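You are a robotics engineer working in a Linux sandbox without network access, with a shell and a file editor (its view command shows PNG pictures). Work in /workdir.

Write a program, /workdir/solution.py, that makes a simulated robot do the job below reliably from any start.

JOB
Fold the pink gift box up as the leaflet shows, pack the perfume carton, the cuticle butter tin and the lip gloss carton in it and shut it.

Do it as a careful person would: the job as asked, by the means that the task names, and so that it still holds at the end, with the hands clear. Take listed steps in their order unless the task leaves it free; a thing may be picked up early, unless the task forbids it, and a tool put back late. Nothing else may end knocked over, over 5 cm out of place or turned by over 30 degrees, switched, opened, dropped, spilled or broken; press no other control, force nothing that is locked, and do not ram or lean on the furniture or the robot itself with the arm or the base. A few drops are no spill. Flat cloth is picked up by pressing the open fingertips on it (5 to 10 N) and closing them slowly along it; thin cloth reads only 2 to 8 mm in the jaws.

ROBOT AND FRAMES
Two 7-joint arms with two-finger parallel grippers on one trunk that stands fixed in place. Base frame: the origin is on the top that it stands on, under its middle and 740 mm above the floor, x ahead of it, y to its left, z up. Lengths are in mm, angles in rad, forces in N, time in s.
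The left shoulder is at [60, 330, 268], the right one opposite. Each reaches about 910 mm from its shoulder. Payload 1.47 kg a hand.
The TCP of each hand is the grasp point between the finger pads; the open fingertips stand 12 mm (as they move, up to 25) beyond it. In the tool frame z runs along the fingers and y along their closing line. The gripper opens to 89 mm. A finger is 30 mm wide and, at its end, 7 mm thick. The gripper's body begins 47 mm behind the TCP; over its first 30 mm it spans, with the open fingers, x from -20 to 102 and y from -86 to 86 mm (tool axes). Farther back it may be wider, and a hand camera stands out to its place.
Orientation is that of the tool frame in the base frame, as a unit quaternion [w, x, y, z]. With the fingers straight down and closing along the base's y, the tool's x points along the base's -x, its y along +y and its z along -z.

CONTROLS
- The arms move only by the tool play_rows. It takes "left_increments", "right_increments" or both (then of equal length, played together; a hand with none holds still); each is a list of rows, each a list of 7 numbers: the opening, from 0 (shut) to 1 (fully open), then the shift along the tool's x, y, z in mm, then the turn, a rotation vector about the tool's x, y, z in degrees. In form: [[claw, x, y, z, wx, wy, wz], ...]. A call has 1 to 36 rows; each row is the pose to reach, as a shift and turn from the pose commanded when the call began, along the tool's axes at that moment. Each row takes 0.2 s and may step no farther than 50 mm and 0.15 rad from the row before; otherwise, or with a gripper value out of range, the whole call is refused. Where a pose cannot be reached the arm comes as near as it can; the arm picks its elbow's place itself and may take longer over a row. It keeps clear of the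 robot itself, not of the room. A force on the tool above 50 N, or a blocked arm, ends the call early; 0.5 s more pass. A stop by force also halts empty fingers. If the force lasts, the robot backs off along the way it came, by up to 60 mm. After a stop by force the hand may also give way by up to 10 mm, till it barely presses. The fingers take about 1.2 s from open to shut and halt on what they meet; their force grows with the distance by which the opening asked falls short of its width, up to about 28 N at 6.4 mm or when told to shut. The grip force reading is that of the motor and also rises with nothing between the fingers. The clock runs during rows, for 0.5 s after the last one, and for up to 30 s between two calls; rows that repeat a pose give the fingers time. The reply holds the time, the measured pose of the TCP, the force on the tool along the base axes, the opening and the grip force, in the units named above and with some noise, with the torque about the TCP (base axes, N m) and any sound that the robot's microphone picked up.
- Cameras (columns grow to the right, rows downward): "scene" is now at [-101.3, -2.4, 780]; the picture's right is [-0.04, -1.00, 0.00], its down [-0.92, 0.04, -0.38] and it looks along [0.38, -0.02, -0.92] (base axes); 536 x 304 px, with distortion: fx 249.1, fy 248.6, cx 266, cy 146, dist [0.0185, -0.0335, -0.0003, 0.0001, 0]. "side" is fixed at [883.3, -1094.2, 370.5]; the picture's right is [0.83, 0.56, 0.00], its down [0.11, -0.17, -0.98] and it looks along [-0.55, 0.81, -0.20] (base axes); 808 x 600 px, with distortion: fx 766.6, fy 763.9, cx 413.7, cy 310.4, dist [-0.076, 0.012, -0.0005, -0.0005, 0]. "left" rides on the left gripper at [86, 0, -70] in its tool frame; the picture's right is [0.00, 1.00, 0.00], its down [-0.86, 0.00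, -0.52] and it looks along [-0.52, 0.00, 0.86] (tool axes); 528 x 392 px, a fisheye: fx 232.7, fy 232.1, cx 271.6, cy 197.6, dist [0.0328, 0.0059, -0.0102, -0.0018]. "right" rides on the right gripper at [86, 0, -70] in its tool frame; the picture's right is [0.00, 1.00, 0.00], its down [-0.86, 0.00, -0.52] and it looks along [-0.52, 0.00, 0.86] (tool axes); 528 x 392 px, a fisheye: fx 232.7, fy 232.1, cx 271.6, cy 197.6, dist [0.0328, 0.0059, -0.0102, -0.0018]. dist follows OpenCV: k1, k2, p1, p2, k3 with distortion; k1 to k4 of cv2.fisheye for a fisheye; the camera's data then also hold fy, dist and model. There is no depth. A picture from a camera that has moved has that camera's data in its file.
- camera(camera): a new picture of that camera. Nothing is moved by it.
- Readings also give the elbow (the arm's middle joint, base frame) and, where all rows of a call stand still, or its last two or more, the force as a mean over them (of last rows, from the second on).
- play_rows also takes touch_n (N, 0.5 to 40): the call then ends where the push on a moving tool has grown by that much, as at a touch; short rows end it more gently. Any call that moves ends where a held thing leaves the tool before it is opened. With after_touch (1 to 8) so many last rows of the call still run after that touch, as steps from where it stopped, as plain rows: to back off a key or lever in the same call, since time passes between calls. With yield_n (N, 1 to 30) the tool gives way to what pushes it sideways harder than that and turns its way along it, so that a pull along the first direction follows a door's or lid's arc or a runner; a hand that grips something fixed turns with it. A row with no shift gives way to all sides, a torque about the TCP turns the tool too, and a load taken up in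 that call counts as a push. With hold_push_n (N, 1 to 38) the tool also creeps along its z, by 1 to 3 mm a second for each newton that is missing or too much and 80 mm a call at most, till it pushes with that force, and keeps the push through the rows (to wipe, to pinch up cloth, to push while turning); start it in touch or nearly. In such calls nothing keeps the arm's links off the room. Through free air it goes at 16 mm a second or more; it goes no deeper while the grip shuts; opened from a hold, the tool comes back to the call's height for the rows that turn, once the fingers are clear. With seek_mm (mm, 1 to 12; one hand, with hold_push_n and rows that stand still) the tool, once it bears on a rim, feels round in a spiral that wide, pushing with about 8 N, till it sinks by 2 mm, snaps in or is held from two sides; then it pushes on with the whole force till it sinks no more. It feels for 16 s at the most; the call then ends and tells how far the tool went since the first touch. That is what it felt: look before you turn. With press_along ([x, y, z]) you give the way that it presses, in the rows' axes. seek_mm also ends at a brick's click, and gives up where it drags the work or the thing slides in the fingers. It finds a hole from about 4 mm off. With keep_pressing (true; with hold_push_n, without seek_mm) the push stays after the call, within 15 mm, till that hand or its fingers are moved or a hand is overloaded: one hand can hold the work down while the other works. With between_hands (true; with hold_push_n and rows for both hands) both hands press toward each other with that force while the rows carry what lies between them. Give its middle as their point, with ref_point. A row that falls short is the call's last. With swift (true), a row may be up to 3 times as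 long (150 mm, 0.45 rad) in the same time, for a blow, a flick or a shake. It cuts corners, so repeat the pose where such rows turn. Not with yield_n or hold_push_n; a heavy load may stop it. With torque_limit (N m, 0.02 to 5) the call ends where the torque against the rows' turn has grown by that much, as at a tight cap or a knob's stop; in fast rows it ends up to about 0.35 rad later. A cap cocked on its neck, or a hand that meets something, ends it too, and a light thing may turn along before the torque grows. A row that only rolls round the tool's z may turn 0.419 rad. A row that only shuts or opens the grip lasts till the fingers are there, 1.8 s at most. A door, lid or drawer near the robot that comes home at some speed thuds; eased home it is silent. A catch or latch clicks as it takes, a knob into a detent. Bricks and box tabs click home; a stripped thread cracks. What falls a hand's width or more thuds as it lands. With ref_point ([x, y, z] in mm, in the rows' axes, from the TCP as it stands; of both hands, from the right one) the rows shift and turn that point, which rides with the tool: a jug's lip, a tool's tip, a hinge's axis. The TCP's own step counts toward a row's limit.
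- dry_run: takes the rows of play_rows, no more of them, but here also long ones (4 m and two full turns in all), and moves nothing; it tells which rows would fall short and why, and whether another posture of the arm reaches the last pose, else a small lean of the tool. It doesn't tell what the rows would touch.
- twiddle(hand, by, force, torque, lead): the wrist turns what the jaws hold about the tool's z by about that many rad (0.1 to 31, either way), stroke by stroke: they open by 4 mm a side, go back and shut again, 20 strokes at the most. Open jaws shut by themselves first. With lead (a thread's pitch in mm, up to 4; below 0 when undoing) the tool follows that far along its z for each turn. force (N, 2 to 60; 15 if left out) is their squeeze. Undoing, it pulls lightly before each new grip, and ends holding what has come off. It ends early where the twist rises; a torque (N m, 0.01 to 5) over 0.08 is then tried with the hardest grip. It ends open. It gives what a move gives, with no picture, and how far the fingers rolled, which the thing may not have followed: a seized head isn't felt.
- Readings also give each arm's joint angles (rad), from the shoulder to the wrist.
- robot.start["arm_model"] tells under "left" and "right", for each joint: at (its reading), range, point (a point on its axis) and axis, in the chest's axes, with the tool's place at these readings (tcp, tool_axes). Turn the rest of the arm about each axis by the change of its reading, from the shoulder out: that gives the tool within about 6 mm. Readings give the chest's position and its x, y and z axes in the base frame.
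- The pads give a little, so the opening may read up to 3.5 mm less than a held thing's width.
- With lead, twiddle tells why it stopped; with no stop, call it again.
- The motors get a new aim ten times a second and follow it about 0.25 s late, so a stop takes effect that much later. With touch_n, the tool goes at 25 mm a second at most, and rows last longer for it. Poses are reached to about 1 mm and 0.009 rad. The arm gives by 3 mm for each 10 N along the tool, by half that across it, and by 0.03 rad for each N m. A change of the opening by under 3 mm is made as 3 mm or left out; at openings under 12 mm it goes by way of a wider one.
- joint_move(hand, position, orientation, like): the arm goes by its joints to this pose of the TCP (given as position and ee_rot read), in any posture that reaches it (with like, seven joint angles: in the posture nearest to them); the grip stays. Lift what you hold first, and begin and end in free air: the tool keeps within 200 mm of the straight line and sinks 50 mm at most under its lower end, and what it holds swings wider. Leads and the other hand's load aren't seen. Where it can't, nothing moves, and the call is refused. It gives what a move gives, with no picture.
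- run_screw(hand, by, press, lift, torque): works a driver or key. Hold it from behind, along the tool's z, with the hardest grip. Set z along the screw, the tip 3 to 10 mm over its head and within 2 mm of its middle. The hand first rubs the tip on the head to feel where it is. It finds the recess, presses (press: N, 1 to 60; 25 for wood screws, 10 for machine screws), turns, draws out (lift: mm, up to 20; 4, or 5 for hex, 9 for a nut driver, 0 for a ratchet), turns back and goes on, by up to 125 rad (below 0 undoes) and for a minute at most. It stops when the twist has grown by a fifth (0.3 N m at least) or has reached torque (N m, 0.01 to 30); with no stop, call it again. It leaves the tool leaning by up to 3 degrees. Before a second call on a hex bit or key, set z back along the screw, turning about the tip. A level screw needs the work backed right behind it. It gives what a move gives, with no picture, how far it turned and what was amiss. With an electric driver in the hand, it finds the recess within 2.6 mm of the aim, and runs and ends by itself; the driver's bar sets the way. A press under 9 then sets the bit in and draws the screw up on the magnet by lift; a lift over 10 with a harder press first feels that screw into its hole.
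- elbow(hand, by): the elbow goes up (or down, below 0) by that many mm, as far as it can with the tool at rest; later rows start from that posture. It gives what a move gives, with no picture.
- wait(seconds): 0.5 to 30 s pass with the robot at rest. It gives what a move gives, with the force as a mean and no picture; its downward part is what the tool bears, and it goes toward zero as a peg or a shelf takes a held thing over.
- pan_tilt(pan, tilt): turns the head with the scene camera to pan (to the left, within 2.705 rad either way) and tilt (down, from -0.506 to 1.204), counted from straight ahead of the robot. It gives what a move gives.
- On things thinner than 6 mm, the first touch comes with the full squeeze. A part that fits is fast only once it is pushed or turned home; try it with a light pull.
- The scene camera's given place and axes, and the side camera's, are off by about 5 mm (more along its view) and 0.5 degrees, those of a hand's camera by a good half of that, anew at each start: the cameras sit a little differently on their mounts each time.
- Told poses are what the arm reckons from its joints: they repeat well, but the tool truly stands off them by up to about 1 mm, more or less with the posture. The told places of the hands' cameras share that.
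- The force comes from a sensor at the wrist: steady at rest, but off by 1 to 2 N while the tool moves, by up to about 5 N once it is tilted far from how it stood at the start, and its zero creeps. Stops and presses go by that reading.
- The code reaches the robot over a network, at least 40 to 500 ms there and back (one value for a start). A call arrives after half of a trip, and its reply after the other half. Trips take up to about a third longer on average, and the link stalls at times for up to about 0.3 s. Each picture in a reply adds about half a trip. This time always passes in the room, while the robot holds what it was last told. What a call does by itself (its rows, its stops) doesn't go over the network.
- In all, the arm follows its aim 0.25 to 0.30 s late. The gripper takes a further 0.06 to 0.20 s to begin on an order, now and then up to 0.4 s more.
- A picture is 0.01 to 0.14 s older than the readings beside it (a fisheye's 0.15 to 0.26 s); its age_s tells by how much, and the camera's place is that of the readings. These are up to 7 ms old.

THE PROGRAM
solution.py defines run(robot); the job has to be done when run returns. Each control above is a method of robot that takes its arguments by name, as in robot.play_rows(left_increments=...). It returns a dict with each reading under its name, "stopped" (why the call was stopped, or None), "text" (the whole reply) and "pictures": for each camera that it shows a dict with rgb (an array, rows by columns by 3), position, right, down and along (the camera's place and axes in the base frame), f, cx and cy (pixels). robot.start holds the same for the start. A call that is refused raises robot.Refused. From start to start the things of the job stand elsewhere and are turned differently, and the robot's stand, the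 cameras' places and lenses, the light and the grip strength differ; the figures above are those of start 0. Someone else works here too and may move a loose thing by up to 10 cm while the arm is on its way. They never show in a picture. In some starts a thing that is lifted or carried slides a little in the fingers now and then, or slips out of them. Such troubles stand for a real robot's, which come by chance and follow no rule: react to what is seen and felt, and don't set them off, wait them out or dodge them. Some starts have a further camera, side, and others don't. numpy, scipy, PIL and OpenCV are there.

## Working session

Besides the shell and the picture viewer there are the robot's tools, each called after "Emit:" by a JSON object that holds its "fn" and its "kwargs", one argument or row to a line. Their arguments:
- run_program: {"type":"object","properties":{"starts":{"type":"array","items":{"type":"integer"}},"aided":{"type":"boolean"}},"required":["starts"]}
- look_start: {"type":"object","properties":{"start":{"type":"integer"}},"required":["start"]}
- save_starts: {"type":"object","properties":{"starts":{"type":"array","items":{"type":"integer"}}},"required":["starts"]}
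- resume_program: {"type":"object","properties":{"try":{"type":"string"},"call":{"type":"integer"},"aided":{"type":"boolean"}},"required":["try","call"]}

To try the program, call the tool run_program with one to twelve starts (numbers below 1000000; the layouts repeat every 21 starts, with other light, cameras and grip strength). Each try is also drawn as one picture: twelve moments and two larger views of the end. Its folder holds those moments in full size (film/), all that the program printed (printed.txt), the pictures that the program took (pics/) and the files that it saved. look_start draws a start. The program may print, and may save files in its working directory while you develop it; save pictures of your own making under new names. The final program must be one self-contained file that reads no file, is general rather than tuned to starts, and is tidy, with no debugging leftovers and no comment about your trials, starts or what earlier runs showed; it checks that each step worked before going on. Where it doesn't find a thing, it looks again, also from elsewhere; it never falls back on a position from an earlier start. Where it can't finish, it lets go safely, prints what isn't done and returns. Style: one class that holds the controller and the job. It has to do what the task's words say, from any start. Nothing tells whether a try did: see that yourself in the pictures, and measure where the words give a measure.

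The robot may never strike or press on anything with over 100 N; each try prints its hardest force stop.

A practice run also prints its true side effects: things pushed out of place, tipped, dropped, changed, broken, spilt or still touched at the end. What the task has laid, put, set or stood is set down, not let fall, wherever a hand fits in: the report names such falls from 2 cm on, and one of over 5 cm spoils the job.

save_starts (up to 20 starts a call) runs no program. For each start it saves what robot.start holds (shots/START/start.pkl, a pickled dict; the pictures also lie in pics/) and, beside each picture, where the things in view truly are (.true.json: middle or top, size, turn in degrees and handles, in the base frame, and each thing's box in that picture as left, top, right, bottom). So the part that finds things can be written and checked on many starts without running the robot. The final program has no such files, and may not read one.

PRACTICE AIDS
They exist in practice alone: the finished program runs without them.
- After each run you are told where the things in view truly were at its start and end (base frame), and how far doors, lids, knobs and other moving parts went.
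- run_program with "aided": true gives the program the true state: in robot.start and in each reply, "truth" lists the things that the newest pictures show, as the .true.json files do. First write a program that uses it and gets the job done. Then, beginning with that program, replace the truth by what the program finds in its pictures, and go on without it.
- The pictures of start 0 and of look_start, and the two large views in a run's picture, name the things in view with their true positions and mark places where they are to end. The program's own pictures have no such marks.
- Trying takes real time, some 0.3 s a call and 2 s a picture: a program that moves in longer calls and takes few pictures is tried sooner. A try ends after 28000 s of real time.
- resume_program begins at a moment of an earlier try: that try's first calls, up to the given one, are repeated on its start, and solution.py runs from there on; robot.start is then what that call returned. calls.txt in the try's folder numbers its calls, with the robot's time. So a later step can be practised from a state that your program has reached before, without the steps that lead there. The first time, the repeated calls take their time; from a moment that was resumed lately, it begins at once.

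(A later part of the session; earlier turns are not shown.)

```bash
cd /workdir && cat src/e_job.py
```

```text
    # ---- Ways of touching the card

    @staticmethod
    def at_edge(hinge, out, radius, angle, lag=0., lean=0., kink=0.):
        """Shut fingers with their narrow side behind a flap's edge, and their tips `lag` past that edge."""
        out = np.array([*out, 0.])
        edge = np.array([*hinge, CARD / 2]) + radius * (out * cos(angle) + Z * sin(angle))
        slope = min(lean, 90 - angle - kink)
        point = edge - lag * (out * sin(slope) + Z * cos(slope)) + (out * sin(angle) - Z * cos(angle)) * CARD / 2
        point[2] = max(point[2], 2.5 + 30 * sin(lean))
        return tip_at(point, aim(out, out * lean), x=-15)

    def behind(self, panel, spot, R, folds):
        """Shut fingers against the outer face of a panel, at a spot (u, v) of the flat blank."""
        turned, shift = panel_frames({**self.folds, **folds})[panel]
        normal = np.clip(-4 * R.T @ turned[:, 2], -1, 1)
        return tip_at(turned @ [*spot, 0] + shift, R, x=-15 * normal[0], y=-11 * normal[1])

    def prepare(self, ways, shapes=()):
        """Bring the box to a place where one of the ways can be done. Returns that way and the working hand."""
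        flat, planner = self.folds['front'] < 60, None
        for attempt in range(30 if flat else 6):
            (cost,), (choice,) = self.rate(ways, shapes, self.place[None])
            self.note('plan', cost, choice[1], self.place, choice[0].get('tag'))
            limit = cost - .6 - attempt * (.05 if flat else .4)
            if limit < .2:
                return choice
            planner = planner or (self.slide_plan if flat else self.carry_plan)(ways, shapes)
            move = planner(limit)
            if move is None:
                break
            move()
            self.look()
        if move or cost > CEILING:
            raise Blocked('the box does not come to a place where the hands can work on it')
        return choice

    def carry(self, hand, hold, path):
        """Slide the box by its front wall along a path of places."""
        self.travel(hand, placed(backed(hold, 50), path[0]), [placed(hold, place) for place in path], path)
        self.confirm(hand)
        self.take_wall(hand, hold)
        self.move(hand, *(placed(hold._replace(o=0), place) for place in path[1:]), step=20, rest=1)
        self.place = path[-1]
        self.grip(hand, hold.o)
        self.withdraw(hand, 50)

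    def drag(self, spots, shift, twist):
        """Press the open fingertips on one of the spots of the flat blank, and shift or twist it. It lags behind."""
        parts, options = np.linspace(0, 1, 5), []
        for hand, spot, roll in itertools.product(HANDS, spots, range(0, 360, 180 if twist else 45)):
            ways, turns = ((parts - (1 - share) / 2) / share for share in (DRAG_SHARE, TWIST_SHARE))
            places = spread(spot[None], self.place) + np.outer(ways, shift) + np.outer(self.place[2] + roll + turns * twist, Z)
            poses = placed(tip_at(Z * CARD, aim(X), OPEN), places)
            cost = self.stroke_cost(hand, poses) + shortfall(np.minimum(*self.margins(poses.p)).min(), 60, 15)
            cost += np.linalg.norm(poses.p[0] - self.goal[hand].p) / 2000 + (1 - poses.R[0, :, 0] @ self.goal[hand].R[:, 0]) / 10
            options.append((cost, hand, spot, [Pose(p, R, OPEN) for p, R in zip(poses.p, poses.R)]))
        cost, hand, spot, poses = min(options, key=lambda option: option[0])
        self.note('plan', 'drag', cost, hand, spot, shift, twist)
        self.travel(hand, shifted(poses[0], Z * 60), poses)
        self.move(hand, shifted(poses[0], Z * 10), rest=1)
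        self.touch(hand, -Z * 18)
        self.move(hand, self.goal[hand], rest=3, hold_push_n=10)
        self.place = slid(self.place, spot, shift, twist)
        self.move(hand, *(shifted(pose, self.goal[hand].p - poses[0].p) for pose in poses[1:]), step=7, hold_push_n=10)
        self.withdraw(hand, 150)

    def confirm(self, hand):
        """Check from where a hand is that nobody has moved the box since the last look."""
        state = self.box_state()
        fit = self.fit([self.view(hand)], BLANK, box_frames, 'pink', state, np.r_[3, 3, 1.5, np.full(len(CREASES), 1.5)])
        self.note('confirm', hand, fit)
        if fit.count > 20 and (fit.share < .3 or np.linalg.norm((fit.state - state)[:3] * [1, 1, 2]) > 7):
            raise Blocked('the box is not where it was')

    def take_places(self, hand, start, hold, force=0):
        """Bring one hand to where its work starts. The other one presses on the box with `force`, or else grips it."""
        holder = OTHER[hand]
        above = {hand: placed(start, self.place), holder: placed(backed(hold, 75), self.place)}
        first = max(HANDS, key=lambda h: self.route(h, above[h], above[OTHER[h]])[1] + .5 * (h == holder))
        self.travel(first, above[first], [placed(hold, self.place)] * (first == holder))
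        self.busy.add(first)
        if first == hand:
            self.travel(holder, above[holder])
        self.confirm(holder)
        if force:
            self.follow(holder, [backed(shifted(hold, Z * 14), 20), shifted(hold, Z * 14)], rest=1)
            self.press(holder, force)
        else:
            self.take_wall(holder, hold)
        if first == holder:
            self.travel(hand, above[hand])
        self.busy.discard(hand)

    def take_wall(self, hand, hold):
        self.follow(hand, [backed(hold, 42)])
        self.ease(hand, hold)
        self.grip(hand, 0)
        self.busy.add(hand)

    def ease(self, hand, *poses):
        """Go through poses of the box frame where nothing should be in the way."""
        if self.follow(hand, poses, step=12, touch_n=7):
            raise Blocked(f'something is in the way of the {hand} hand')

    def let_up(self, hand):
        if self.reading[hand + '_gripper_force'] > 15 and self.measured(hand).o > 1:
            self.grip(hand, 34)
        self.settle(hand)
        self.withdraw(hand)

    def lift_edge(self, hand, hinge, out, radius, top, push):
        """Raise a flat flap by friction: push on its edge and swing the fingertip up round its crease.

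        Returns whether the flap is still felt at the top of the swing.
        """
        outward = turn(Z, self.place[2]) @ [*out, 0]
        self.follow(hand, [shifted(self.at_edge(hinge, out, radius + 7, 0), Z * 3)], rest=2)
        zero = self.force(hand)
        self.touch(hand, -Z * 12, 2)
        level, give = self.goal[hand], self.give(hand)
        wanted = outward * (push + 1) + Z * 3
        self.move(hand, shifted(level, -outward * 7 - Z * .5), shifted(level, -outward * 7 - .7 * give @ wanted),
                  step=5, rest=1)
        self.load(hand, wanted, zero)
        start = shifted(self.goal[hand], give @ (Z * 3 + outward * push))
        rays = [outward * cos(angle) + Z * sin(angle) for angle in np.linspace(0, top, 7)[1:]]
        self.move(hand, *(shifted(start, (ray - outward) * radius - give @ ray * push) for ray in rays), rest=2)
        return (self.force(hand) - zero) @ outward > 2.5

    # ---- The steps of the leaflet

    def fold_front(self):
        ways = []
        for side, camera in itertools.product((1, -1), (X, -X)):
            sweep = [self.at_edge((-side * 30, -54), -Y[:2], 61, angle, 15) for angle in range(14, 151, 8)]
            flick = self.at_edge((side * 50, -54), -Y[:2], 70, 0)
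            ways.append(dict(side=side, sweep=sweep, work=[flick, sweep[0], sweep[9], sweep[-1]], tag=(side, camera),
                             hold=tip_at((side * 58, 22, CARD), aim(camera, (side * 22, 8)))))
        way, hand = self.prepare(ways, [{'front': 90}])
        self.take_places(hand, shifted(way['work'][0], Z * 50), way['hold'], 25)
        flat = self.folds['front'] < 10
        self.expect({'front': (86, 10), **{('front ear', side): (-8, 8) for side in (1, -1)}})
        if flat and not self.lift_edge(hand, (way['side'] * 50, -54), -Y[:2], 63, 42, 11):
            raise Blocked('the front wall slipped off the fingertip')
        clear = shifted(self.at_edge((way['side'] * 50, -54), -Y[:2], 78, 0), Z * 3)
        sweep = way['sweep']
        self.follow(hand, [shifted(clear, Z * 35), clear, shifted(sweep[0], -Y * 14), *sweep], rest=1)
        self.note('pushed')
        self.wait(8)
        self.follow(hand, [*sweep[:8:-1], shifted(sweep[9], -Y * 25), shifted(sweep[9], -Y * 25 + Z * 50)])
        self.let_up(OTHER[hand])

    def lift_tuck(self):
        ways = [dict(u=u, work=[self.at_edge((u, 221.4), Y[:2], 63, angle) for angle in (0, 50)], tag=(u, camera, lean),
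                     hold=tip_at((u, 168, CARD), aim(camera, (lean, -18))))
                for u in (-45, 45) for camera in (X, -X, -Y) for lean in (-15, 15)]
        way, hand = self.prepare(ways)
        self.take_places(hand, shifted(way['work'][0], Z * 50), way['hold'], 25)
        self.expect({'tuck': (24, 10)})
        self.lift_edge(hand, (way['u'], 221.4), Y[:2], 56.6, 52, 11)
        self.wait(3)
        self.follow(hand, [shifted(way['work'][1], Y * 35), shifted(way['work'][1], Y * 35 + Z * 30)])
        self.let_up(OTHER[hand])

    def fold_back(self):
        """Swing the back wall up by the tuck flap's edge, then push it on over by the lid."""
        ways = []
        for side, u, (spot, lean) in itertools.product((1, -1), (0, 55), ((155, 25), (203, 6))):
            hinge = (side * u, 54)
            up = [self.at_edge(hinge, Y[:2], 218, angle, 16, np.interp(angle, (20, 70), (25, 0)), 22)
                  for angle in range(6, 115, 6)]
            over = [self.at_edge(hinge, Y[:2], np.interp(angle, (90, 125, 144), (167, 135, 120)), angle, 28,
                                 np.interp(angle, (55, 105), (25, 0))) for angle in range(42, 145, 6)]
            ways.append(dict(work=[shifted(up[0], Y * 16), *up, *over], up=up, over=over, tag=(side, u, spot),
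                             hold=tip_at((side * spot, 0, CARD), aim(side * X, (side * lean, 0)), OPEN)))
        way, hand = self.prepare(ways, [{'back': 45}, {'back': 90}, {'back': 135}])
        up, over = way['up'], way['over']
        self.take_places(hand, shifted(way['work'][0], Z * 50), way['hold'], 22)
        low = self.folds['back'] < 50
        self.expect({'back': (80, 10), 'lid': (0, 8), 'tuck': (None, 8),
                     **{(part, side): (None, 6) for part in ('back ear', 'wing') for side in (1, -1)}})
        if low:
            self.follow(hand, [way['work'][0], *up], step=25)
            self.note('up')
            self.wait(5)
            self.follow(hand, [*up[:7:-1], shifted(up[7], Y * 15)], step=25)
        self.follow(hand, over, step=25)
        self.note('over')
        self.wait(8)
        self.follow(hand, [*over[:4:-1], shifted(over[5], Y * 20 + Z * 10), shifted(over[5], Y * 20 + Z * 90)], step=25)
        self.let_up(OTHER[hand])

    @staticmethod
    def far_holds(side):
        """Grips on the front wall, away from one side."""
        return [tip_at((-side * 50, -54, 34), aim(-side * X, (-side * lean, 0)), 34.) for lean in (5, 17)]

    def fold_ear(self, side, wall):
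        """Turn an ear in, past square, so that it springs back to nearly square. `wall` is -1 in front, 1 behind."""
        ear = ('back ear' if wall > 0 else 'front ear', side)
        R = aim((side, -.36), (side * 42, -24)) if wall > 0 else aim(side * X, (side * 20, 0))
        sweep = [self.behind(ear, (side * 123, wall * (86 if wall > 0 else 80)), R, {ear: angle})
                 for angle in np.linspace(self.folds[ear] - 27, 144, 13)]
        sweep[0] = shifted(sweep[0], [side * 6, 8 * (wall > 0), 0])
        entry = shifted(sweep[0], [side * 45, 0, 30])
        back = [pose for pose in sweep[::-1] if side * (pose.p + pose.R[:, 2] * 25)[0] < 118][:6]
        way, hand = self.prepare([dict(work=[entry, *sweep], hold=hold) for hold in self.far_holds(side)])
        self.take_places(hand, entry, way['hold'])
        self.expect({ear: (82, 10), PANELS[ear][0]: (None, 6), **({('wing', side): (None, 8), 'lid': (None, 4)} if wall > 0 else {})})
        self.ease(hand, sweep[0])
        self.follow(hand, sweep[1:], step=20)
        self.note('ear')
        self.wait(8)
        self.follow(hand, back, step=20)
        self.withdraw(hand, 70)
        self.let_up(OTHER[hand])

    def lift_side(self, side):
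        """Bend the end of a side flap up, so that a finger can get under it."""
        out = side * X[:2]
        work = [self.at_edge((side * 160, -12), out, radius, angle) for radius, angle in ((72, 0), (65, 60))]
        way, hand = self.prepare([dict(work=work, hold=hold) for hold in self.far_holds(side)])
        self.take_places(hand, shifted(work[0], Z * 50), way['hold'])
        self.expect({('outer', side): (None, 4), ('top', side): (3, 3), ('inner', side): (25, 10)})
        self.lift_edge(hand, (side * 160, -12), out, 65, 60, 8)
        self.wait(4)
        self.follow(hand, [shifted(work[1], side * X * 45), shifted(work[1], side * X * 45 + Z * 40)], step=25)
        self.let_up(OTHER[hand])

    def tip_lid_back(self):
        """Bend the lid back, so that it leaves room over the box."""
        ways = []
        for side in (1, -1):
            sweep = [self.at_edge((side * 55, 54), -Y[:2], 154, angle, 16) for angle in range(58, 131, 8)]
            sweep = [shifted(pose, Z * 63) for pose in sweep]
            ways += [dict(work=[shifted(sweep[0], Z * 60), *sweep], hold=hold) for hold in self.far_holds(side)]
        way, hand = self.prepare(ways, [{'lid': -40}])
        self.take_places(hand, way['work'][0], way['hold'])
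        self.expect({'lid': (-14, 10), 'tuck': (None, 6)})
        self.follow(hand, way['work'][1:], step=25)
        self.note('lid')
        self.wait(6)
        self.follow(hand, way['work'][::-1], step=30)
        self.let_up(OTHER[hand])

    @staticmethod
    def over_side(side, u, z, lean, opening=0.):
        """The hand across a side wall, leaning outward, with the edge of its inner finger's pad at (u, z)."""
        R = aim(-Y, (side * lean, -11))
        return tip_at((side * u, -10, z), R, opening, y=-np.sign(side * R[0, 1]) * opening / 2)

    def raising(self, side):
        """Poses in which shut fingers get under a side flap and swing it upright."""
        keys, outer, top, inner = [], *(self.folds[part, side] for part in ('outer', 'top', 'inner'))
        curl = max(top + inner, 48)
        for angle in np.linspace(outer, 78, 7):
            turned, shift = panel_frames({('outer', side): angle, ('top', side): top, ('inner', side): curl - top})['inner', side]
            u, _, z = turned @ [side * 181, 0, -6] + shift
            keys.append((side * u, z, np.clip(95 - angle - curl, 18, 44)))
        keys[:0] = [(keys[0][0] + out, max(keys[0][1] - 20, 9) + up, keys[0][2]) for out, up in ((70, 40), (70, 0), (22, 0))]
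        return [self.over_side(side, *key) for key in keys + [(91, 81, 18), (87, 76, 15)]]

    def rolling(self, side, outer):
        """Poses in which one finger stands the outer wall up and the other one rolls the inner wall down behind it."""
< truncated lines 266-322 >
...self.goal[hand]._replace(o=opening) for opening in (13, 13, 13, 20)], rest=1)
        self.note('open')
        self.move(hand, backed(self.goal[hand], 70), step=20)
        ridge = self.over_side(side, 88.5, 76, 0)
        self.follow(hand, [ridge], rest=5)
        self.note('above')
        self.press(hand, 28)
        self.note('pressed')
        if self.clicks > clicks:
            self.lock(side)
        self.withdraw(hand, 70)
        self.let_up(OTHER[hand])

    def lock(self, side):
        """Note that a side's tabs have clicked home, which holds its walls and ears square."""
        self.locked.add(side)
        for name, angle in ((('outer', side), 92), (('top', side), 92), (('inner', side), 86), (('front ear', side), 90),
                            (('back ear', side), 90), ('front', 89), ('back', 89)):
            self.folds[name], self.doubts[name] = angle, 2

    @staticmethod
    def grasp(present, pitch, tilt=0):
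        """The hand on a present, in a frame under its middle with x along its length."""
        return tip_at((0, 0, 3.5 + 15 * sin(pitch)), aim(X, (pitch, tilt)), present.width)

    def way_in(self, present, pitch, side):
        """Poses of the box frame that take a present down into the box, the camera toward the front."""
        grasp, tip, poses = self.grasp(present, pitch), max(pitch - 21, 0), []
        for u, v, height, tilt, twist in present.way:
            R = turn(Y, -tilt * np.sign(u) * side) @ turn(Z, twist * side - 90) @ turn(Y, -tip)
            height += CARD + present.width / 2 * sin(tilt) + present.length / 2 * sin(tip)
            poses.append(Pose([side * u, v, height] + R @ grasp.p, R @ grasp.R, 0))
        return poses

    def pick_plan(self, name, hand, pitch):
        """Cost of the best grip of one hand on a present, and that grip in the present's frame."""
        present, place = PRESENTS[name], self.presents[name]
        angles = grid(np.arange(0, 360, 15 if present.length == present.width else 180), (0, -7, 7, -13, 13))
        options = [placed(shifted(self.grasp(present, pitch, tilt), Z * 4)._replace(o=present.width + 16), (0, 0, by))
                   for by, tilt, _ in angles]
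        grips = self.stack([placed(option, place) for option in options])
        cost, balls = self.arm_cost(hand, grips, tray=False)
        cost = np.maximum(cost, self.arm_cost(hand, backed(grips, 100))[0]) + (angles[:, 1] / 11) ** 2
        if self.lies_within(name, 0):
            cost += shortfall(self.gap(balls, self.card(0)), 0, 5)
        fingers = grips.p[:, None] + grid((-15, 0, 15), np.array([-1, 1]) * (present.width / 2 + 14)) @ np.swapaxes(grips.R, 1, 2)
        for other in set(self.presents) - {name}:
            beyond = abs(self.local(fingers, self.presents[other])[..., :2]) - np.array(PRESENTS[other][:2]) / 2
            cost += shortfall(beyond.max(-1).min(-1), 8, 8)
        return cost.min(), options[cost.argmin()]

    def pick_up(self, name, hand, grip, then):
        """Check from just above a present that it is still there, feel for what it lies on, grip it and lift it."""
        planned = self.presents[name]
        self.travel(hand, placed(backed(grip, 100), planned), [placed(grip, planned), *then])
        there = self.sight(name, self.view(hand), planned, 15)
        self.hints[name] = seen = self.presents.pop(name)
        if not there:
            raise Blocked(f'the {name} is not where it was')
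        grip = placed(grip, np.r_[seen[:2], planned[2] + wrap(2 * (seen[2] - planned[2])) / 2])
        self.move(hand, backed(grip, 35), rest=1)
        if not self.move(hand, grip, shifted(grip, -Z * 12), step=3, touch_n=3) or self.goal[hand].p[2] > grip.p[2] + 6:
            raise Blocked(f'the fingers did not come down beside the {name}')
        self.move(hand, shifted(self.goal[hand], Z * 3.5), rest=1)
        self.picked = (hand, self.goal[hand])
        self.busy.add(hand)
        self.grip(hand, 0)
        self.note('grip', self.reading[hand + '_opening'], self.picked[1].p - grip.p)
        self.move(hand, shifted(self.goal[hand], Z * 15), shifted(backed(self.goal[hand], 40), Z * 15), step=15, rest=2)
        self.check_grip(hand)

    def check_grip(self, hand):
        if self.measured(hand).o < 10:
            self.picked = None
            raise Blocked('the present is not between the fingers')

    def set_down(self, hand):
        """Lower the present until it is borne, and let go of it."""
        self.move(hand, shifted(self.goal[hand], -Z * 16), step=1.5, touch_n=3)
        self.note('down', self.local(self.goal[hand].p, self.place), self.reading[hand + '_opening'])
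        self.grip(hand, self.measured(hand).o + 6)
        self.picked = None
        self.withdraw(hand, 90)

    def pack(self, name):
        present, ways = PRESENTS[name], []
        for pitch, side in itertools.product((12, 21, 30), self.packing_sides):
            extra = {hand: self.pick_plan(name, hand, pitch)[0] + pitch / 100 for hand in HANDS}
            work = [pose._replace(o=present.width) for pose in self.way_in(present, pitch, side)]
            ways.append(dict(work=work, extra=extra, pitch=pitch, side=side, tag=(pitch, side, extra)))
        way, hand = self.prepare(ways) if not self.lies_within(name, 0) else self.rate(ways, (), self.place[None])[1][0]
        poses = self.way_in(present, way['pitch'], way['side'])
        self.pick_up(name, hand, self.pick_plan(name, hand, way['pitch'])[1], [placed(pose, self.place) for pose in poses])
        self.travel(hand, placed(poses[0], self.place))
        self.check_grip(hand)
        self.confirm(hand)
        # A touch well down in the box is the floor or another present. Higher up, it is the rim.
        if self.follow(hand, poses[1:], step=12, touch_n=7) and self.goal[hand].p[2] > poses[-1].p[2] + 32:
            raise Blocked(f'the {name} does not go into the box')
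        self.packing_sides = (way['side'],)
        self.hints[name] = np.r_[self.goal[hand].p[:2], self.place[2] + 90]
        self.set_down(hand)

    def lies_within(self, name, margin):
        """Whether a present is in the box, so far from the front and the side walls."""
        outline = self.local(rim(present_shape(PRESENTS[name])[0], lying()(self.presents[name])), self.place)
        return abs(outline[:, 0]).max() < 89 - margin and -56 + margin < outline[:, 1].min() and outline[:, 1].max() < 62

    def crease_tuck(self):
        """Press the tuck flap's edge down toward the lid's hinge, so that the flap folds and the lid stays."""
        ways = []
        for side, camera in itertools.product((1, -1), (-Y, Y)):
            sweep = []
            for angle in np.linspace(self.folds['tuck'], 146, 12):
                lid = np.interp(angle, (self.folds['tuck'], 90), (self.folds['lid'], -20))
                turned, shift = panel_frames({**self.folds, 'lid': lid, 'tuck': angle})['tuck']
                edge, face = np.array([(0, 278, 1.5), (0, 261.4, 0)]) @ turned.T + shift
                sweep.append(tip_at((side * 45, edge[1] + 1.6, max(edge[2], face[2]) + .5), aim(camera)))
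            ways += [dict(work=[shifted(sweep[0], Z * 25), *sweep], hold=hold) for hold in self.far_holds(side)]
        way, hand = self.prepare(ways, [{'lid': -30}])
        self.take_places(hand, way['work'][0], way['hold'])
        self.expect({'tuck': (88, 10), 'lid': (None, 8)})
        self.follow(hand, way['work'][1:], step=12)
        self.note('tuck')
        self.wait(8)
        self.follow(hand, way['work'][:2:-1], step=30)
        self.let_up(OTHER[hand])

    def fold_wing(self, side):
        """Turn a wing of the lid in as far as it goes, so that it springs back to nearly square."""
        wing, sweep = ('wing', side), []
        for angle in np.linspace(self.folds[wing] - 28, 156, 13):
            part = np.clip((angle - 10) / 134, 0, 1)
            R = aim((side, -.6 * part), (side * (40 - 10 * part), 18 - 43 * part))
            sweep.append(self.behind(wing, (side * 120, 158), R, {wing: angle}))
        entry = shifted(sweep[0], [side * 30, 15, 40])
        way, hand = self.prepare([dict(work=[entry, *sweep], hold=hold) for hold in self.far_holds(side)])
        self.take_places(hand, entry, way['hold'])
        self.expect({wing: (89, 10), 'lid': (None, 5), 'tuck': (None, 5)})
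        self.ease(hand, sweep[0])
        self.follow(hand, sweep[1:], step=20)
        self.note('wing')
        self.wait(8)
        self.follow(hand, sweep[:4:-1], step=20)
        self.withdraw(hand, 70)
        self.let_up(OTHER[hand])

    def shut_lid(self):
        """Straddle the lid's upper crease: one finger brings the lid down and the other steers the tuck flap in."""
        keys = ((self.folds['lid'] - 7, 18, 78), (0, 20, 78), (18, 20, 78), (30, 20, 76), (36, 21, 66), (42, 26, (92, 32)),
                (46, 30, (102, 34)), (50, 34, (110, 36)), (54, 38, (111, 38)), (58, 42, (110, 38)), (62, 42, (108, 35)),
                (66, 42, (104, 30)), (71, 39, 54), (76, 34, 58), (83, 26, 60), (91, 16, 60))
        ways = []
        for side in (1, -1):
            sweep = []
            for lid, behind, tuck in keys:
                steered = isinstance(tuck, tuple)
                frames = panel_frames({**self.folds, 'back': 90, 'lid': lid, 'tuck': tuck[0] if steered else 88})
                rear = frames['lid'][0] @ [-side * 15, 221.4 - behind, 0] + frames['lid'][1]
                front = frames['tuck'][0] @ [-side * 15, 221.4 + tuck[1], 0] + frames['tuck'][1] if steered else rear - Y * tuck
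                across = rear - front
                R = aim(-side * X, (0, -np.degrees(np.arctan2(across[2], across[1]))))
                sweep.append(tip_at((rear + front) / 2, R, np.linalg.norm(across)))
            ways += [dict(work=[shifted(sweep[0], Z * 45), *sweep], tag=(side, v),
                          hold=tip_at((side * 102, v, 62.5), aim(side * X, (side * 25, 0)))) for v in (-10,)]
        way, hand = self.prepare(ways)
        self.take_places(hand, way['work'][0], way['hold'], 20)
        self.expect({'lid': (90, 10), 'tuck': (90, 8), **{('wing', side): (None, 5) for side in (1, -1)}})
        self.ease(hand, way['work'][1])
        for k, pose in enumerate(way['work'][2:]):
            self.follow(hand, [pose], step=8, rest=1)
            self.note('shut', keys[k + 1][0], self.reading[hand + '_gripper_force'])
        self.wait(4)
        self.withdraw(hand, 50)
        self.note('released')
        self.let_up(OTHER[hand])

    def press_lid(self):
        """Press the lid's front edge home."""
        way, hand = self.prepare([dict(work=[tip_at((0, -38, 100), aim(camera)), tip_at((0, -38, 62), aim(camera))])
                                  for camera in (X, -X, Y, -Y)])
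        self.travel(hand, placed(shifted(way['work'][0], Z * 20), self.place))
        self.confirm(hand)
        self.expect({'lid': (91, 8)})
        self.follow(hand, way['work'], step=8, touch_n=12)
        self.move(hand, self.goal[hand], rest=8, hold_push_n=12)
        self.note('pressed', self.measured(hand).p[2] - reach(0))
        self.withdraw(hand, 70)

    # ---- The job

    def let_go(self):
        """Bring both hands clear, the one that holds the box last. A present in the hand goes back where it lay."""
        if self.picked:
            hand, pose = self.picked
            with contextlib.suppress(Blocked):
                self.withdraw(hand, 50)
                self.busy.add(hand)
                self.travel(hand, shifted(backed(pose, 40), Z * 25)._replace(o=0))
                self.move(hand, shifted(pose, Z * 8)._replace(o=0), step=12, touch_n=5)
                self.set_down(hand)
        loaded = set(self.picked[:1] if self.picked else ())
        for hand in sorted(set(HANDS) - loaded, key=lambda hand: hand in self.busy):
            with contextlib.suppress(Blocked):
                if self.measured(hand).p[2] < 230:
                    self.let_up(hand)
        self.busy = loaded

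    def ensure(self, what, done, step, *arguments):
        """Do a step, and look, until it is done."""
        self.shunned = []
        for _ in range(5):
            if done():
                return
            self.note('step', what)
            try:
                step(*arguments)
            except Blocked as trouble:
                print(f'Trying again to {what}: {trouble}')
                self.shunned.append(self.place)
                self.let_go()
            self.look()
        if not done():
            raise Failed(f'could not {what}')

    def bend(self, what, crease, angle, step, *arguments):
        self.ensure(what, lambda: self.folds[crease] > angle, step, *arguments)

    def fold_tray(self):
        self.bend('fold the front wall up', 'front', 74, self.fold_front)
        self.bend('bend the tuck flap', 'tuck', 14, self.lift_tuck)
        self.bend('fold the back wall up', 'back', 72, self.fold_back)
        for side, (wall, ear) in itertools.product((1, -1), ((-1, 'front ear'), (1, 'back ear'))):
            self.bend(f'turn a {ear} in', (ear, side), 68, self.fold_ear, side, wall)
        for side in (-1, 1):
            self.ensure('bend a side flap', lambda: sum(self.folds[part, side] for part in ('outer', 'top', 'inner')) > 18,
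                        self.lift_side, side)
            self.ensure('roll a side wall in', lambda: side in self.locked, self.roll_side, side)
            self.ensure('tip the lid back', lambda: self.folds['lid'] < -7, self.tip_lid_back)

    def pack_presents(self):
        def packed(name):
            if name not in self.presents:
                self.locate(name)
            return self.lies_within(name, 8)  # The lid's flaps need room along the walls.
        for _ in range(2):  # The second time round shows whether packing one has shoved another.
            for name in PRESENTS:
                self.ensure(f'pack the {name}', functools.partial(packed, name), self.pack, name)
            self.presents, self.hints = {}, dict.fromkeys(PRESENTS, self.place)

    def fold_lid(self):
        self.bend('fold the tuck flap', 'tuck', 76, self.crease_tuck)
        for side in (1, -1):
            self.bend('fold a wing of the lid', ('wing', side), 82, self.fold_wing, side)
        self.bend('bring the lid down', 'lid', 66, self.shut_lid)
        self.bend('press the lid home', 'lid', 87, self.press_lid)

    def work(self):
        stages = [('find the things', self.survey), ('fold the box up', self.fold_tray),
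                  ('pack the presents', self.pack_presents), ('shut the box', self.fold_lid)]
        try:
            while stages:
                stages[0][1]()
                stages.pop(0)
        except (Failed, Blocked) as trouble:
            print(f'Stopped: {trouble}. Not done: {", ".join(what for what, _ in stages)}.')
            self.let_go()
        else:
            print('The box is folded, packed and shut.')


def run(robot):
    Packer(robot).work()
```

```bash
cd /workdir && sed -n 262,326p src/e_job.py; cat src/a_c_class.py src/b_move.py
```

```text
        return [self.over_side(side, *key) for key in keys + [(91, 81, 18), (87, 76, 15)]]

    def rolling(self, side, outer):
        """Poses in which one finger stands the outer wall up and the other one rolls the inner wall down behind it."""
        keys = [(93.3 + 48 * cos(angle) + 1.5 - 60, 1.5 + 48 * sin(angle) + 60, 45, 85) for angle in np.linspace(outer - 14, 90, 5)]
        keys += [(55, 82, 38, 51), (72, 70, 28, 26), (76, 61, 18, 21), (71, 53, 8, 25), (65, 41, 0, 31), (61, 28, 0, 35),
                 (62, 17, 0, 34), (67, 11, 0, 29), (76, 11, 0, 20), (84.8, 11, 0, 10)]
        poses = [self.over_side(side, *key) for key in keys]
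        return [backed(poses[0], 55), *poses]

    def ear_hold(self, side):
        """A grip on the tips of both ears of a side. Pushed down, it stands the front and the back wall square."""
        front, back = (54 - (49 - 28 * cos(self.folds[wall])) / sin(self.folds[wall]) for wall in ('front', 'back'))
        return tip_at((side * 90, 3 + (back - front) / 2, 25), aim(-Y, (0, -14)), 44.)

    def square_walls(self, hand):
        """Pull the gripped ears down on the floor, and keep them there."""
        gripped = self.measured(hand)
        if not 1.5 < gripped.o < 6:
            raise Blocked('the ears are not between the fingers')
        self.move(hand, self.goal[hand], rest=25, hold_push_n=27, keep_pressing=True, press_along=(-Z @ gripped.R).tolist())
        self.note('square', self.measured(hand).p[2] - reach(0), self.measured(hand).p - gripped.p)

    def roll_side(self, side):
        """Stand a side flap up, crease its ridge, roll it in over the ears and press its tabs home.

        The crease under the ridge is stiffer than the one beyond it, so it only bends when the ridge itself is pressed.
        """
        creased, holder_presses = self.folds['top', side] > 32, not self.locked
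        raising = [] if creased else self.raising(side)
        rolling = self.rolling(side, self.folds['outer', side] if creased else 50)
        holds = [self.ear_hold(-side)] if holder_presses else self.far_holds(side)
        way, hand = self.prepare([dict(work=raising + rolling, hold=hold) for hold in holds])
        self.take_places(hand, way['work'][0], way['hold'])
        self.expect({'front': (None, 5), 'back': (None, 8), 'lid': (None, 5), ('outer', side): (55, 20), ('top', side): (50, 20),
                     ('inner', side): (30, 20), **{(ear, end): (None, 5) for ear in ('front ear', 'back ear') for end in (1, -1)}})
        if holder_presses:
            self.square_walls(OTHER[hand])
        clicks = self.clicks
        if not creased:
            self.follow(hand, raising[:2], step=20)
            self.follow(hand, raising[2:], step=12)
            self.note('raised')
            sag = self.give(hand) @ turn(Z, self.place[2]) @ [side * .3, 0, 1]
            for u, z, lean, force in ((86, 73, 15, 8), (85, 71, 13, 14), (83, 68, 6, 18), (81, 65, 0, 14)):
                self.move(hand, shifted(placed(self.over_side(side, u, z, lean), self.place), -sag * force), step=2, rest=1)
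                self.note('ridge', self.local(self.measured(hand).p + self.measured(hand).R[:, 2] * reach(0), self.place))
            self.wait(6)
            self.follow(hand, [self.over_side(side, 100, 95, 20), self.over_side(side, 150, 135, 40)], step=20)
            self.note('off')
            self.follow(hand, rolling[:1], rest=3)
        zero = self.force(hand)
        self.follow(hand, rolling[1:], step=5, rest=1)
        self.note('rolled')
        self.grip(hand, 0)
        self.note('shut', self.reading[hand + '_opening'])
        self.load(hand, np.zeros(3), zero)
        self.note('centred', self.reading[hand + '_opening'], self.local(self.measured(hand).p + self.measured(hand).R[:, 2] * reach(0), self.place))
        if not 6.5 < self.measured(hand).o < 13:
            raise Blocked('the side walls did not close over the ears')
        self.move(hand, *[self.goal[hand]._replace(o=opening) for opening in (13, 13, 13, 20)], rest=1)
        self.note('open')
        self.move(hand, backed(self.goal[hand], 70), step=20)
        ridge = self.over_side(side, 88.5, 76, 0)
        self.follow(hand, [ridge], rest=5)
class Packer:
    def __init__(self, robot):
        self.robot = robot
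        self.reading = robot.start
        self.goal = {hand: self.measured(hand) for hand in HANDS}
        self.busy = set()  # hands that hold something
        self.folds = dict.fromkeys(PANELS, 0.)
        self.place = self.table = self.leaflet = self.tray = None
        self.presents, self.hints = {}, {}  # name -> where it has been seen, and where it should be once it has been handled
        self.picked = None  # the hand that has a present, and the pose in which it took it
        self.packing_sides = (1, -1)
        self.locked, self.clicks = set(), 0  # sides whose tabs are home, and clicks heard
        self.shunned = []  # places of the box where the present step has gone wrong
        self.caution = 0  # further room to leave round the arms, once one of them has brushed something
        self.doubts = {}  # crease -> by how much its angle may be off until the next look
        self.mounts = np.zeros(6 * len(CAMERAS))  # shift and turn of each camera on its mount
        self.mount_doubt = np.diag(np.repeat([3, .4, 3, .4, 6, .6], 3) ** 2)
        self.lenses = {}  # each hand's camera in the frame of its tool
        for hand in HANDS:
            view, tool = self.view(hand, robot.start['pictures'][hand]), self.goal[hand]
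            self.lenses[hand] = {**view, 'position': (view['told'] - tool.p) @ tool.R, 'axes': tool.R.T @ view['axes']}

    # ---- Moving the hands

    def measured(self, hand):
        w, x, y, z = self.reading[hand + '_ee_rot']
        return Pose(np.array(self.reading[hand + '_position']), Rotation.from_quat([x, y, z, w]).as_matrix(),
                    min(self.reading[hand + '_opening'], OPEN))

    def force(self, hand):
        return np.array(self.reading[hand + '_wrist_force'])

    def call(self, control, **arguments):
        try:
            reply = getattr(self.robot, control)(**arguments)
        except self.robot.Refused as refusal:
            raise Blocked(str(refusal))
        if 'left_position' in reply:
            self.reading = reply
        self.clicks += str(reply.get('heard')).count('click')
        self.caution = min(self.caution + 5 * ('leant on' in reply['text']), 20)
        return reply

    def wait(self, seconds):
        self.call('wait', seconds=seconds)

    def move(self, hand, *poses, step=40., rest=0, **options):
        """Go through poses of the base frame. Returns why the move stopped early, or None."""
        rows, last = [], self.goal[hand]
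        for pose in poses:
            swing = Rotation.from_matrix(last.R.T @ pose.R).as_rotvec()
            count = int(np.ceil(max(np.linalg.norm(pose.p - last.p) / step, np.linalg.norm(swing) / .13, 1e-3)))
            rows += [Pose(last.p + (pose.p - last.p) * part, last.R @ Rotation.from_rotvec(swing * part).as_matrix(),
                          pose.o) for part in np.arange(1, count + 1) / count]
            last = pose
        rows += [last] * rest
        while rows:
            stopped, done = self.play(hand, rows[:36], options)
            if stopped and 'held thing' not in stopped:
                return stopped
            rows = rows[done:]
            if stopped and rows:
                return self.move(hand, *rows, step=step, **options)
        return None

    def play(self, hand, rows, options):
        """Play one call's rows and keep track of the pose that the arm is then commanded to."""
        start = self.goal[hand]
        increments = [[row.o / OPEN, *start.R.T @ (row.p - start.p),
                       *np.degrees(Rotation.from_matrix(start.R.T @ row.R).as_rotvec())] for row in rows]
        reply = self.call('play_rows', **{hand + '_increments': np.array(increments).tolist()}, **options)
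        stopped, now = reply['stopped'], self.measured(hand)
        short = 'out of reach' in reply['text']
        touched = bool(stopped) and 'as much as was asked' in stopped
        row = re.match(r'stopped in row (\d+)', stopped or '')
        if touched and row and 'hold_push_n' not in options:
            before, after = ([start] + rows)[int(row[1]) - 1:int(row[1]) + 1]
            way = unit(after.p - before.p)
            self.goal[hand] = after._replace(p=before.p + way * ((now.p - before.p) @ way))
        elif stopped or short:
            self.goal[hand] = now._replace(o=rows[int(row[1]) - 1].o if row else rows[-1].o)
        else:
            self.goal[hand] = rows[-1]._replace(p=now.p) if 'hold_push_n' in options else rows[-1]
        if short or stopped and not touched and 'held thing' not in stopped:
            raise Blocked(stopped or f'the {hand} hand fell short')
        return stopped, int(row[1]) if row else len(rows)

    def settle(self, hand):
        """In free air the commanded pose is taken to be the measured one, so that small errors do not add up."""
        self.goal[hand] = self.measured(hand)._replace(o=self.goal[hand].o)

    def grip(self, hand, opening):
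        self.move(hand, self.goal[hand]._replace(o=opening), rest=1)

    def follow(self, hand, poses, **options):
        """Go through poses of the box frame."""
        return self.move(hand, *(placed(pose, self.place) for pose in poses), **options)

    def touch(self, hand, way, force=2.5):
        """Move slowly by `way` until the hand touches something."""
        if not self.move(hand, shifted(self.goal[hand], way), step=1.5, touch_n=force):
            raise Blocked(f'the {hand} hand found nothing to touch')

    def give(self, hand):
        """Matrix that turns a force on the tool into the distance by which the arm gives."""
        out = unit((self.goal[hand].p - SHOULDER[hand]) * [1, 1, 0])
        axes = np.column_stack([out, np.cross(Z, out), Z])
        return axes @ np.linalg.inv([[1.9, 0, -1], [0, 1.9, 0], [-1, 0, 2.8]]) @ axes.T

    def load(self, hand, wanted, zero):
        """Press on what the hand touches until the force on it is `wanted` more than `zero`."""
        for _ in range(3):
            missing = wanted + zero - self.force(hand)
            if np.linalg.norm(missing) < 2:
                break
            self.move(hand, shifted(self.goal[hand], -.85 * self.give(hand) @ missing), step=4, rest=1)

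    def press(self, hand, force):
        """Come down on what is under the fingertips and keep pressing on it."""
        self.touch(hand, -Z * 18)
        way = unit(-self.give(hand) @ Z)
        self.busy.add(hand)
        self.move(hand, self.goal[hand], rest=10, hold_push_n=float(force * -way[2]), keep_pressing=True,
                  press_along=(self.goal[hand].R.T @ way).tolist())

    def withdraw(self, hand, distance=75.):
        """Draw the hand back along its fingers."""
        self.move(hand, backed(self.goal[hand], distance), rest=1)
        self.settle(hand)
        self.busy.discard(hand)

    def travel(self, hand, pose, then=(), places=None):
        """Go through free air to a pose of the base frame.

        The other hand, if it is free, first makes room for that way, for the poses that follow and for the box at
        the places that they take it to.
        """
        other = OTHER[hand]
        if other not in self.busy:
            needed = self.posture(hand, self.stack(self.route(hand, pose)[0] + list(then)))[0].reshape(-1, 4)
            if places is not None:
                needed = np.vstack([needed, self.card(0, places[::2])])
            if self.gap(needed, self.posture(other, self.measured(other))[0]) < 75:
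                self.stand_aside(other, needed)
        self.fly(hand, *self.route(hand, pose, self.measured(other)))

    def square_up(self, hand):
        """The upper arm's roll drifts from move to move. Bring it back to the posture that the planner reckons with."""
        joints = np.array(self.reading[hand + '_joint angles'])
        if abs(joints[2]) > .3 and self.arm_cost(hand, self.measured(hand))[0] < 3:
            joints[[0, 2]] += np.array([1, -1]) * joints[2]
            with contextlib.suppress(Blocked):
                self.call('joint_move', hand=hand, position=self.reading[hand + '_position'],
                          orientation=self.reading[hand + '_ee_rot'], like=joints.tolist())
            self.settle(hand)
            self.note('square', hand, joints, self.reading[hand + '_joint angles'])

    def fly(self, hand, route, cost):
        self.note('plan', 'route', hand, float(cost))
        if cost > 9:
            raise Blocked(f'there is no free way for the {hand} hand')
        self.move(hand, *route, step=25 if self.picked else 45, rest=1)
        self.settle(hand)
        self.square_up(hand)
        if np.linalg.norm(self.goal[hand].p - route[-1].p) > .7:
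            self.move(hand, route[-1], rest=1)
            self.settle(hand)
```

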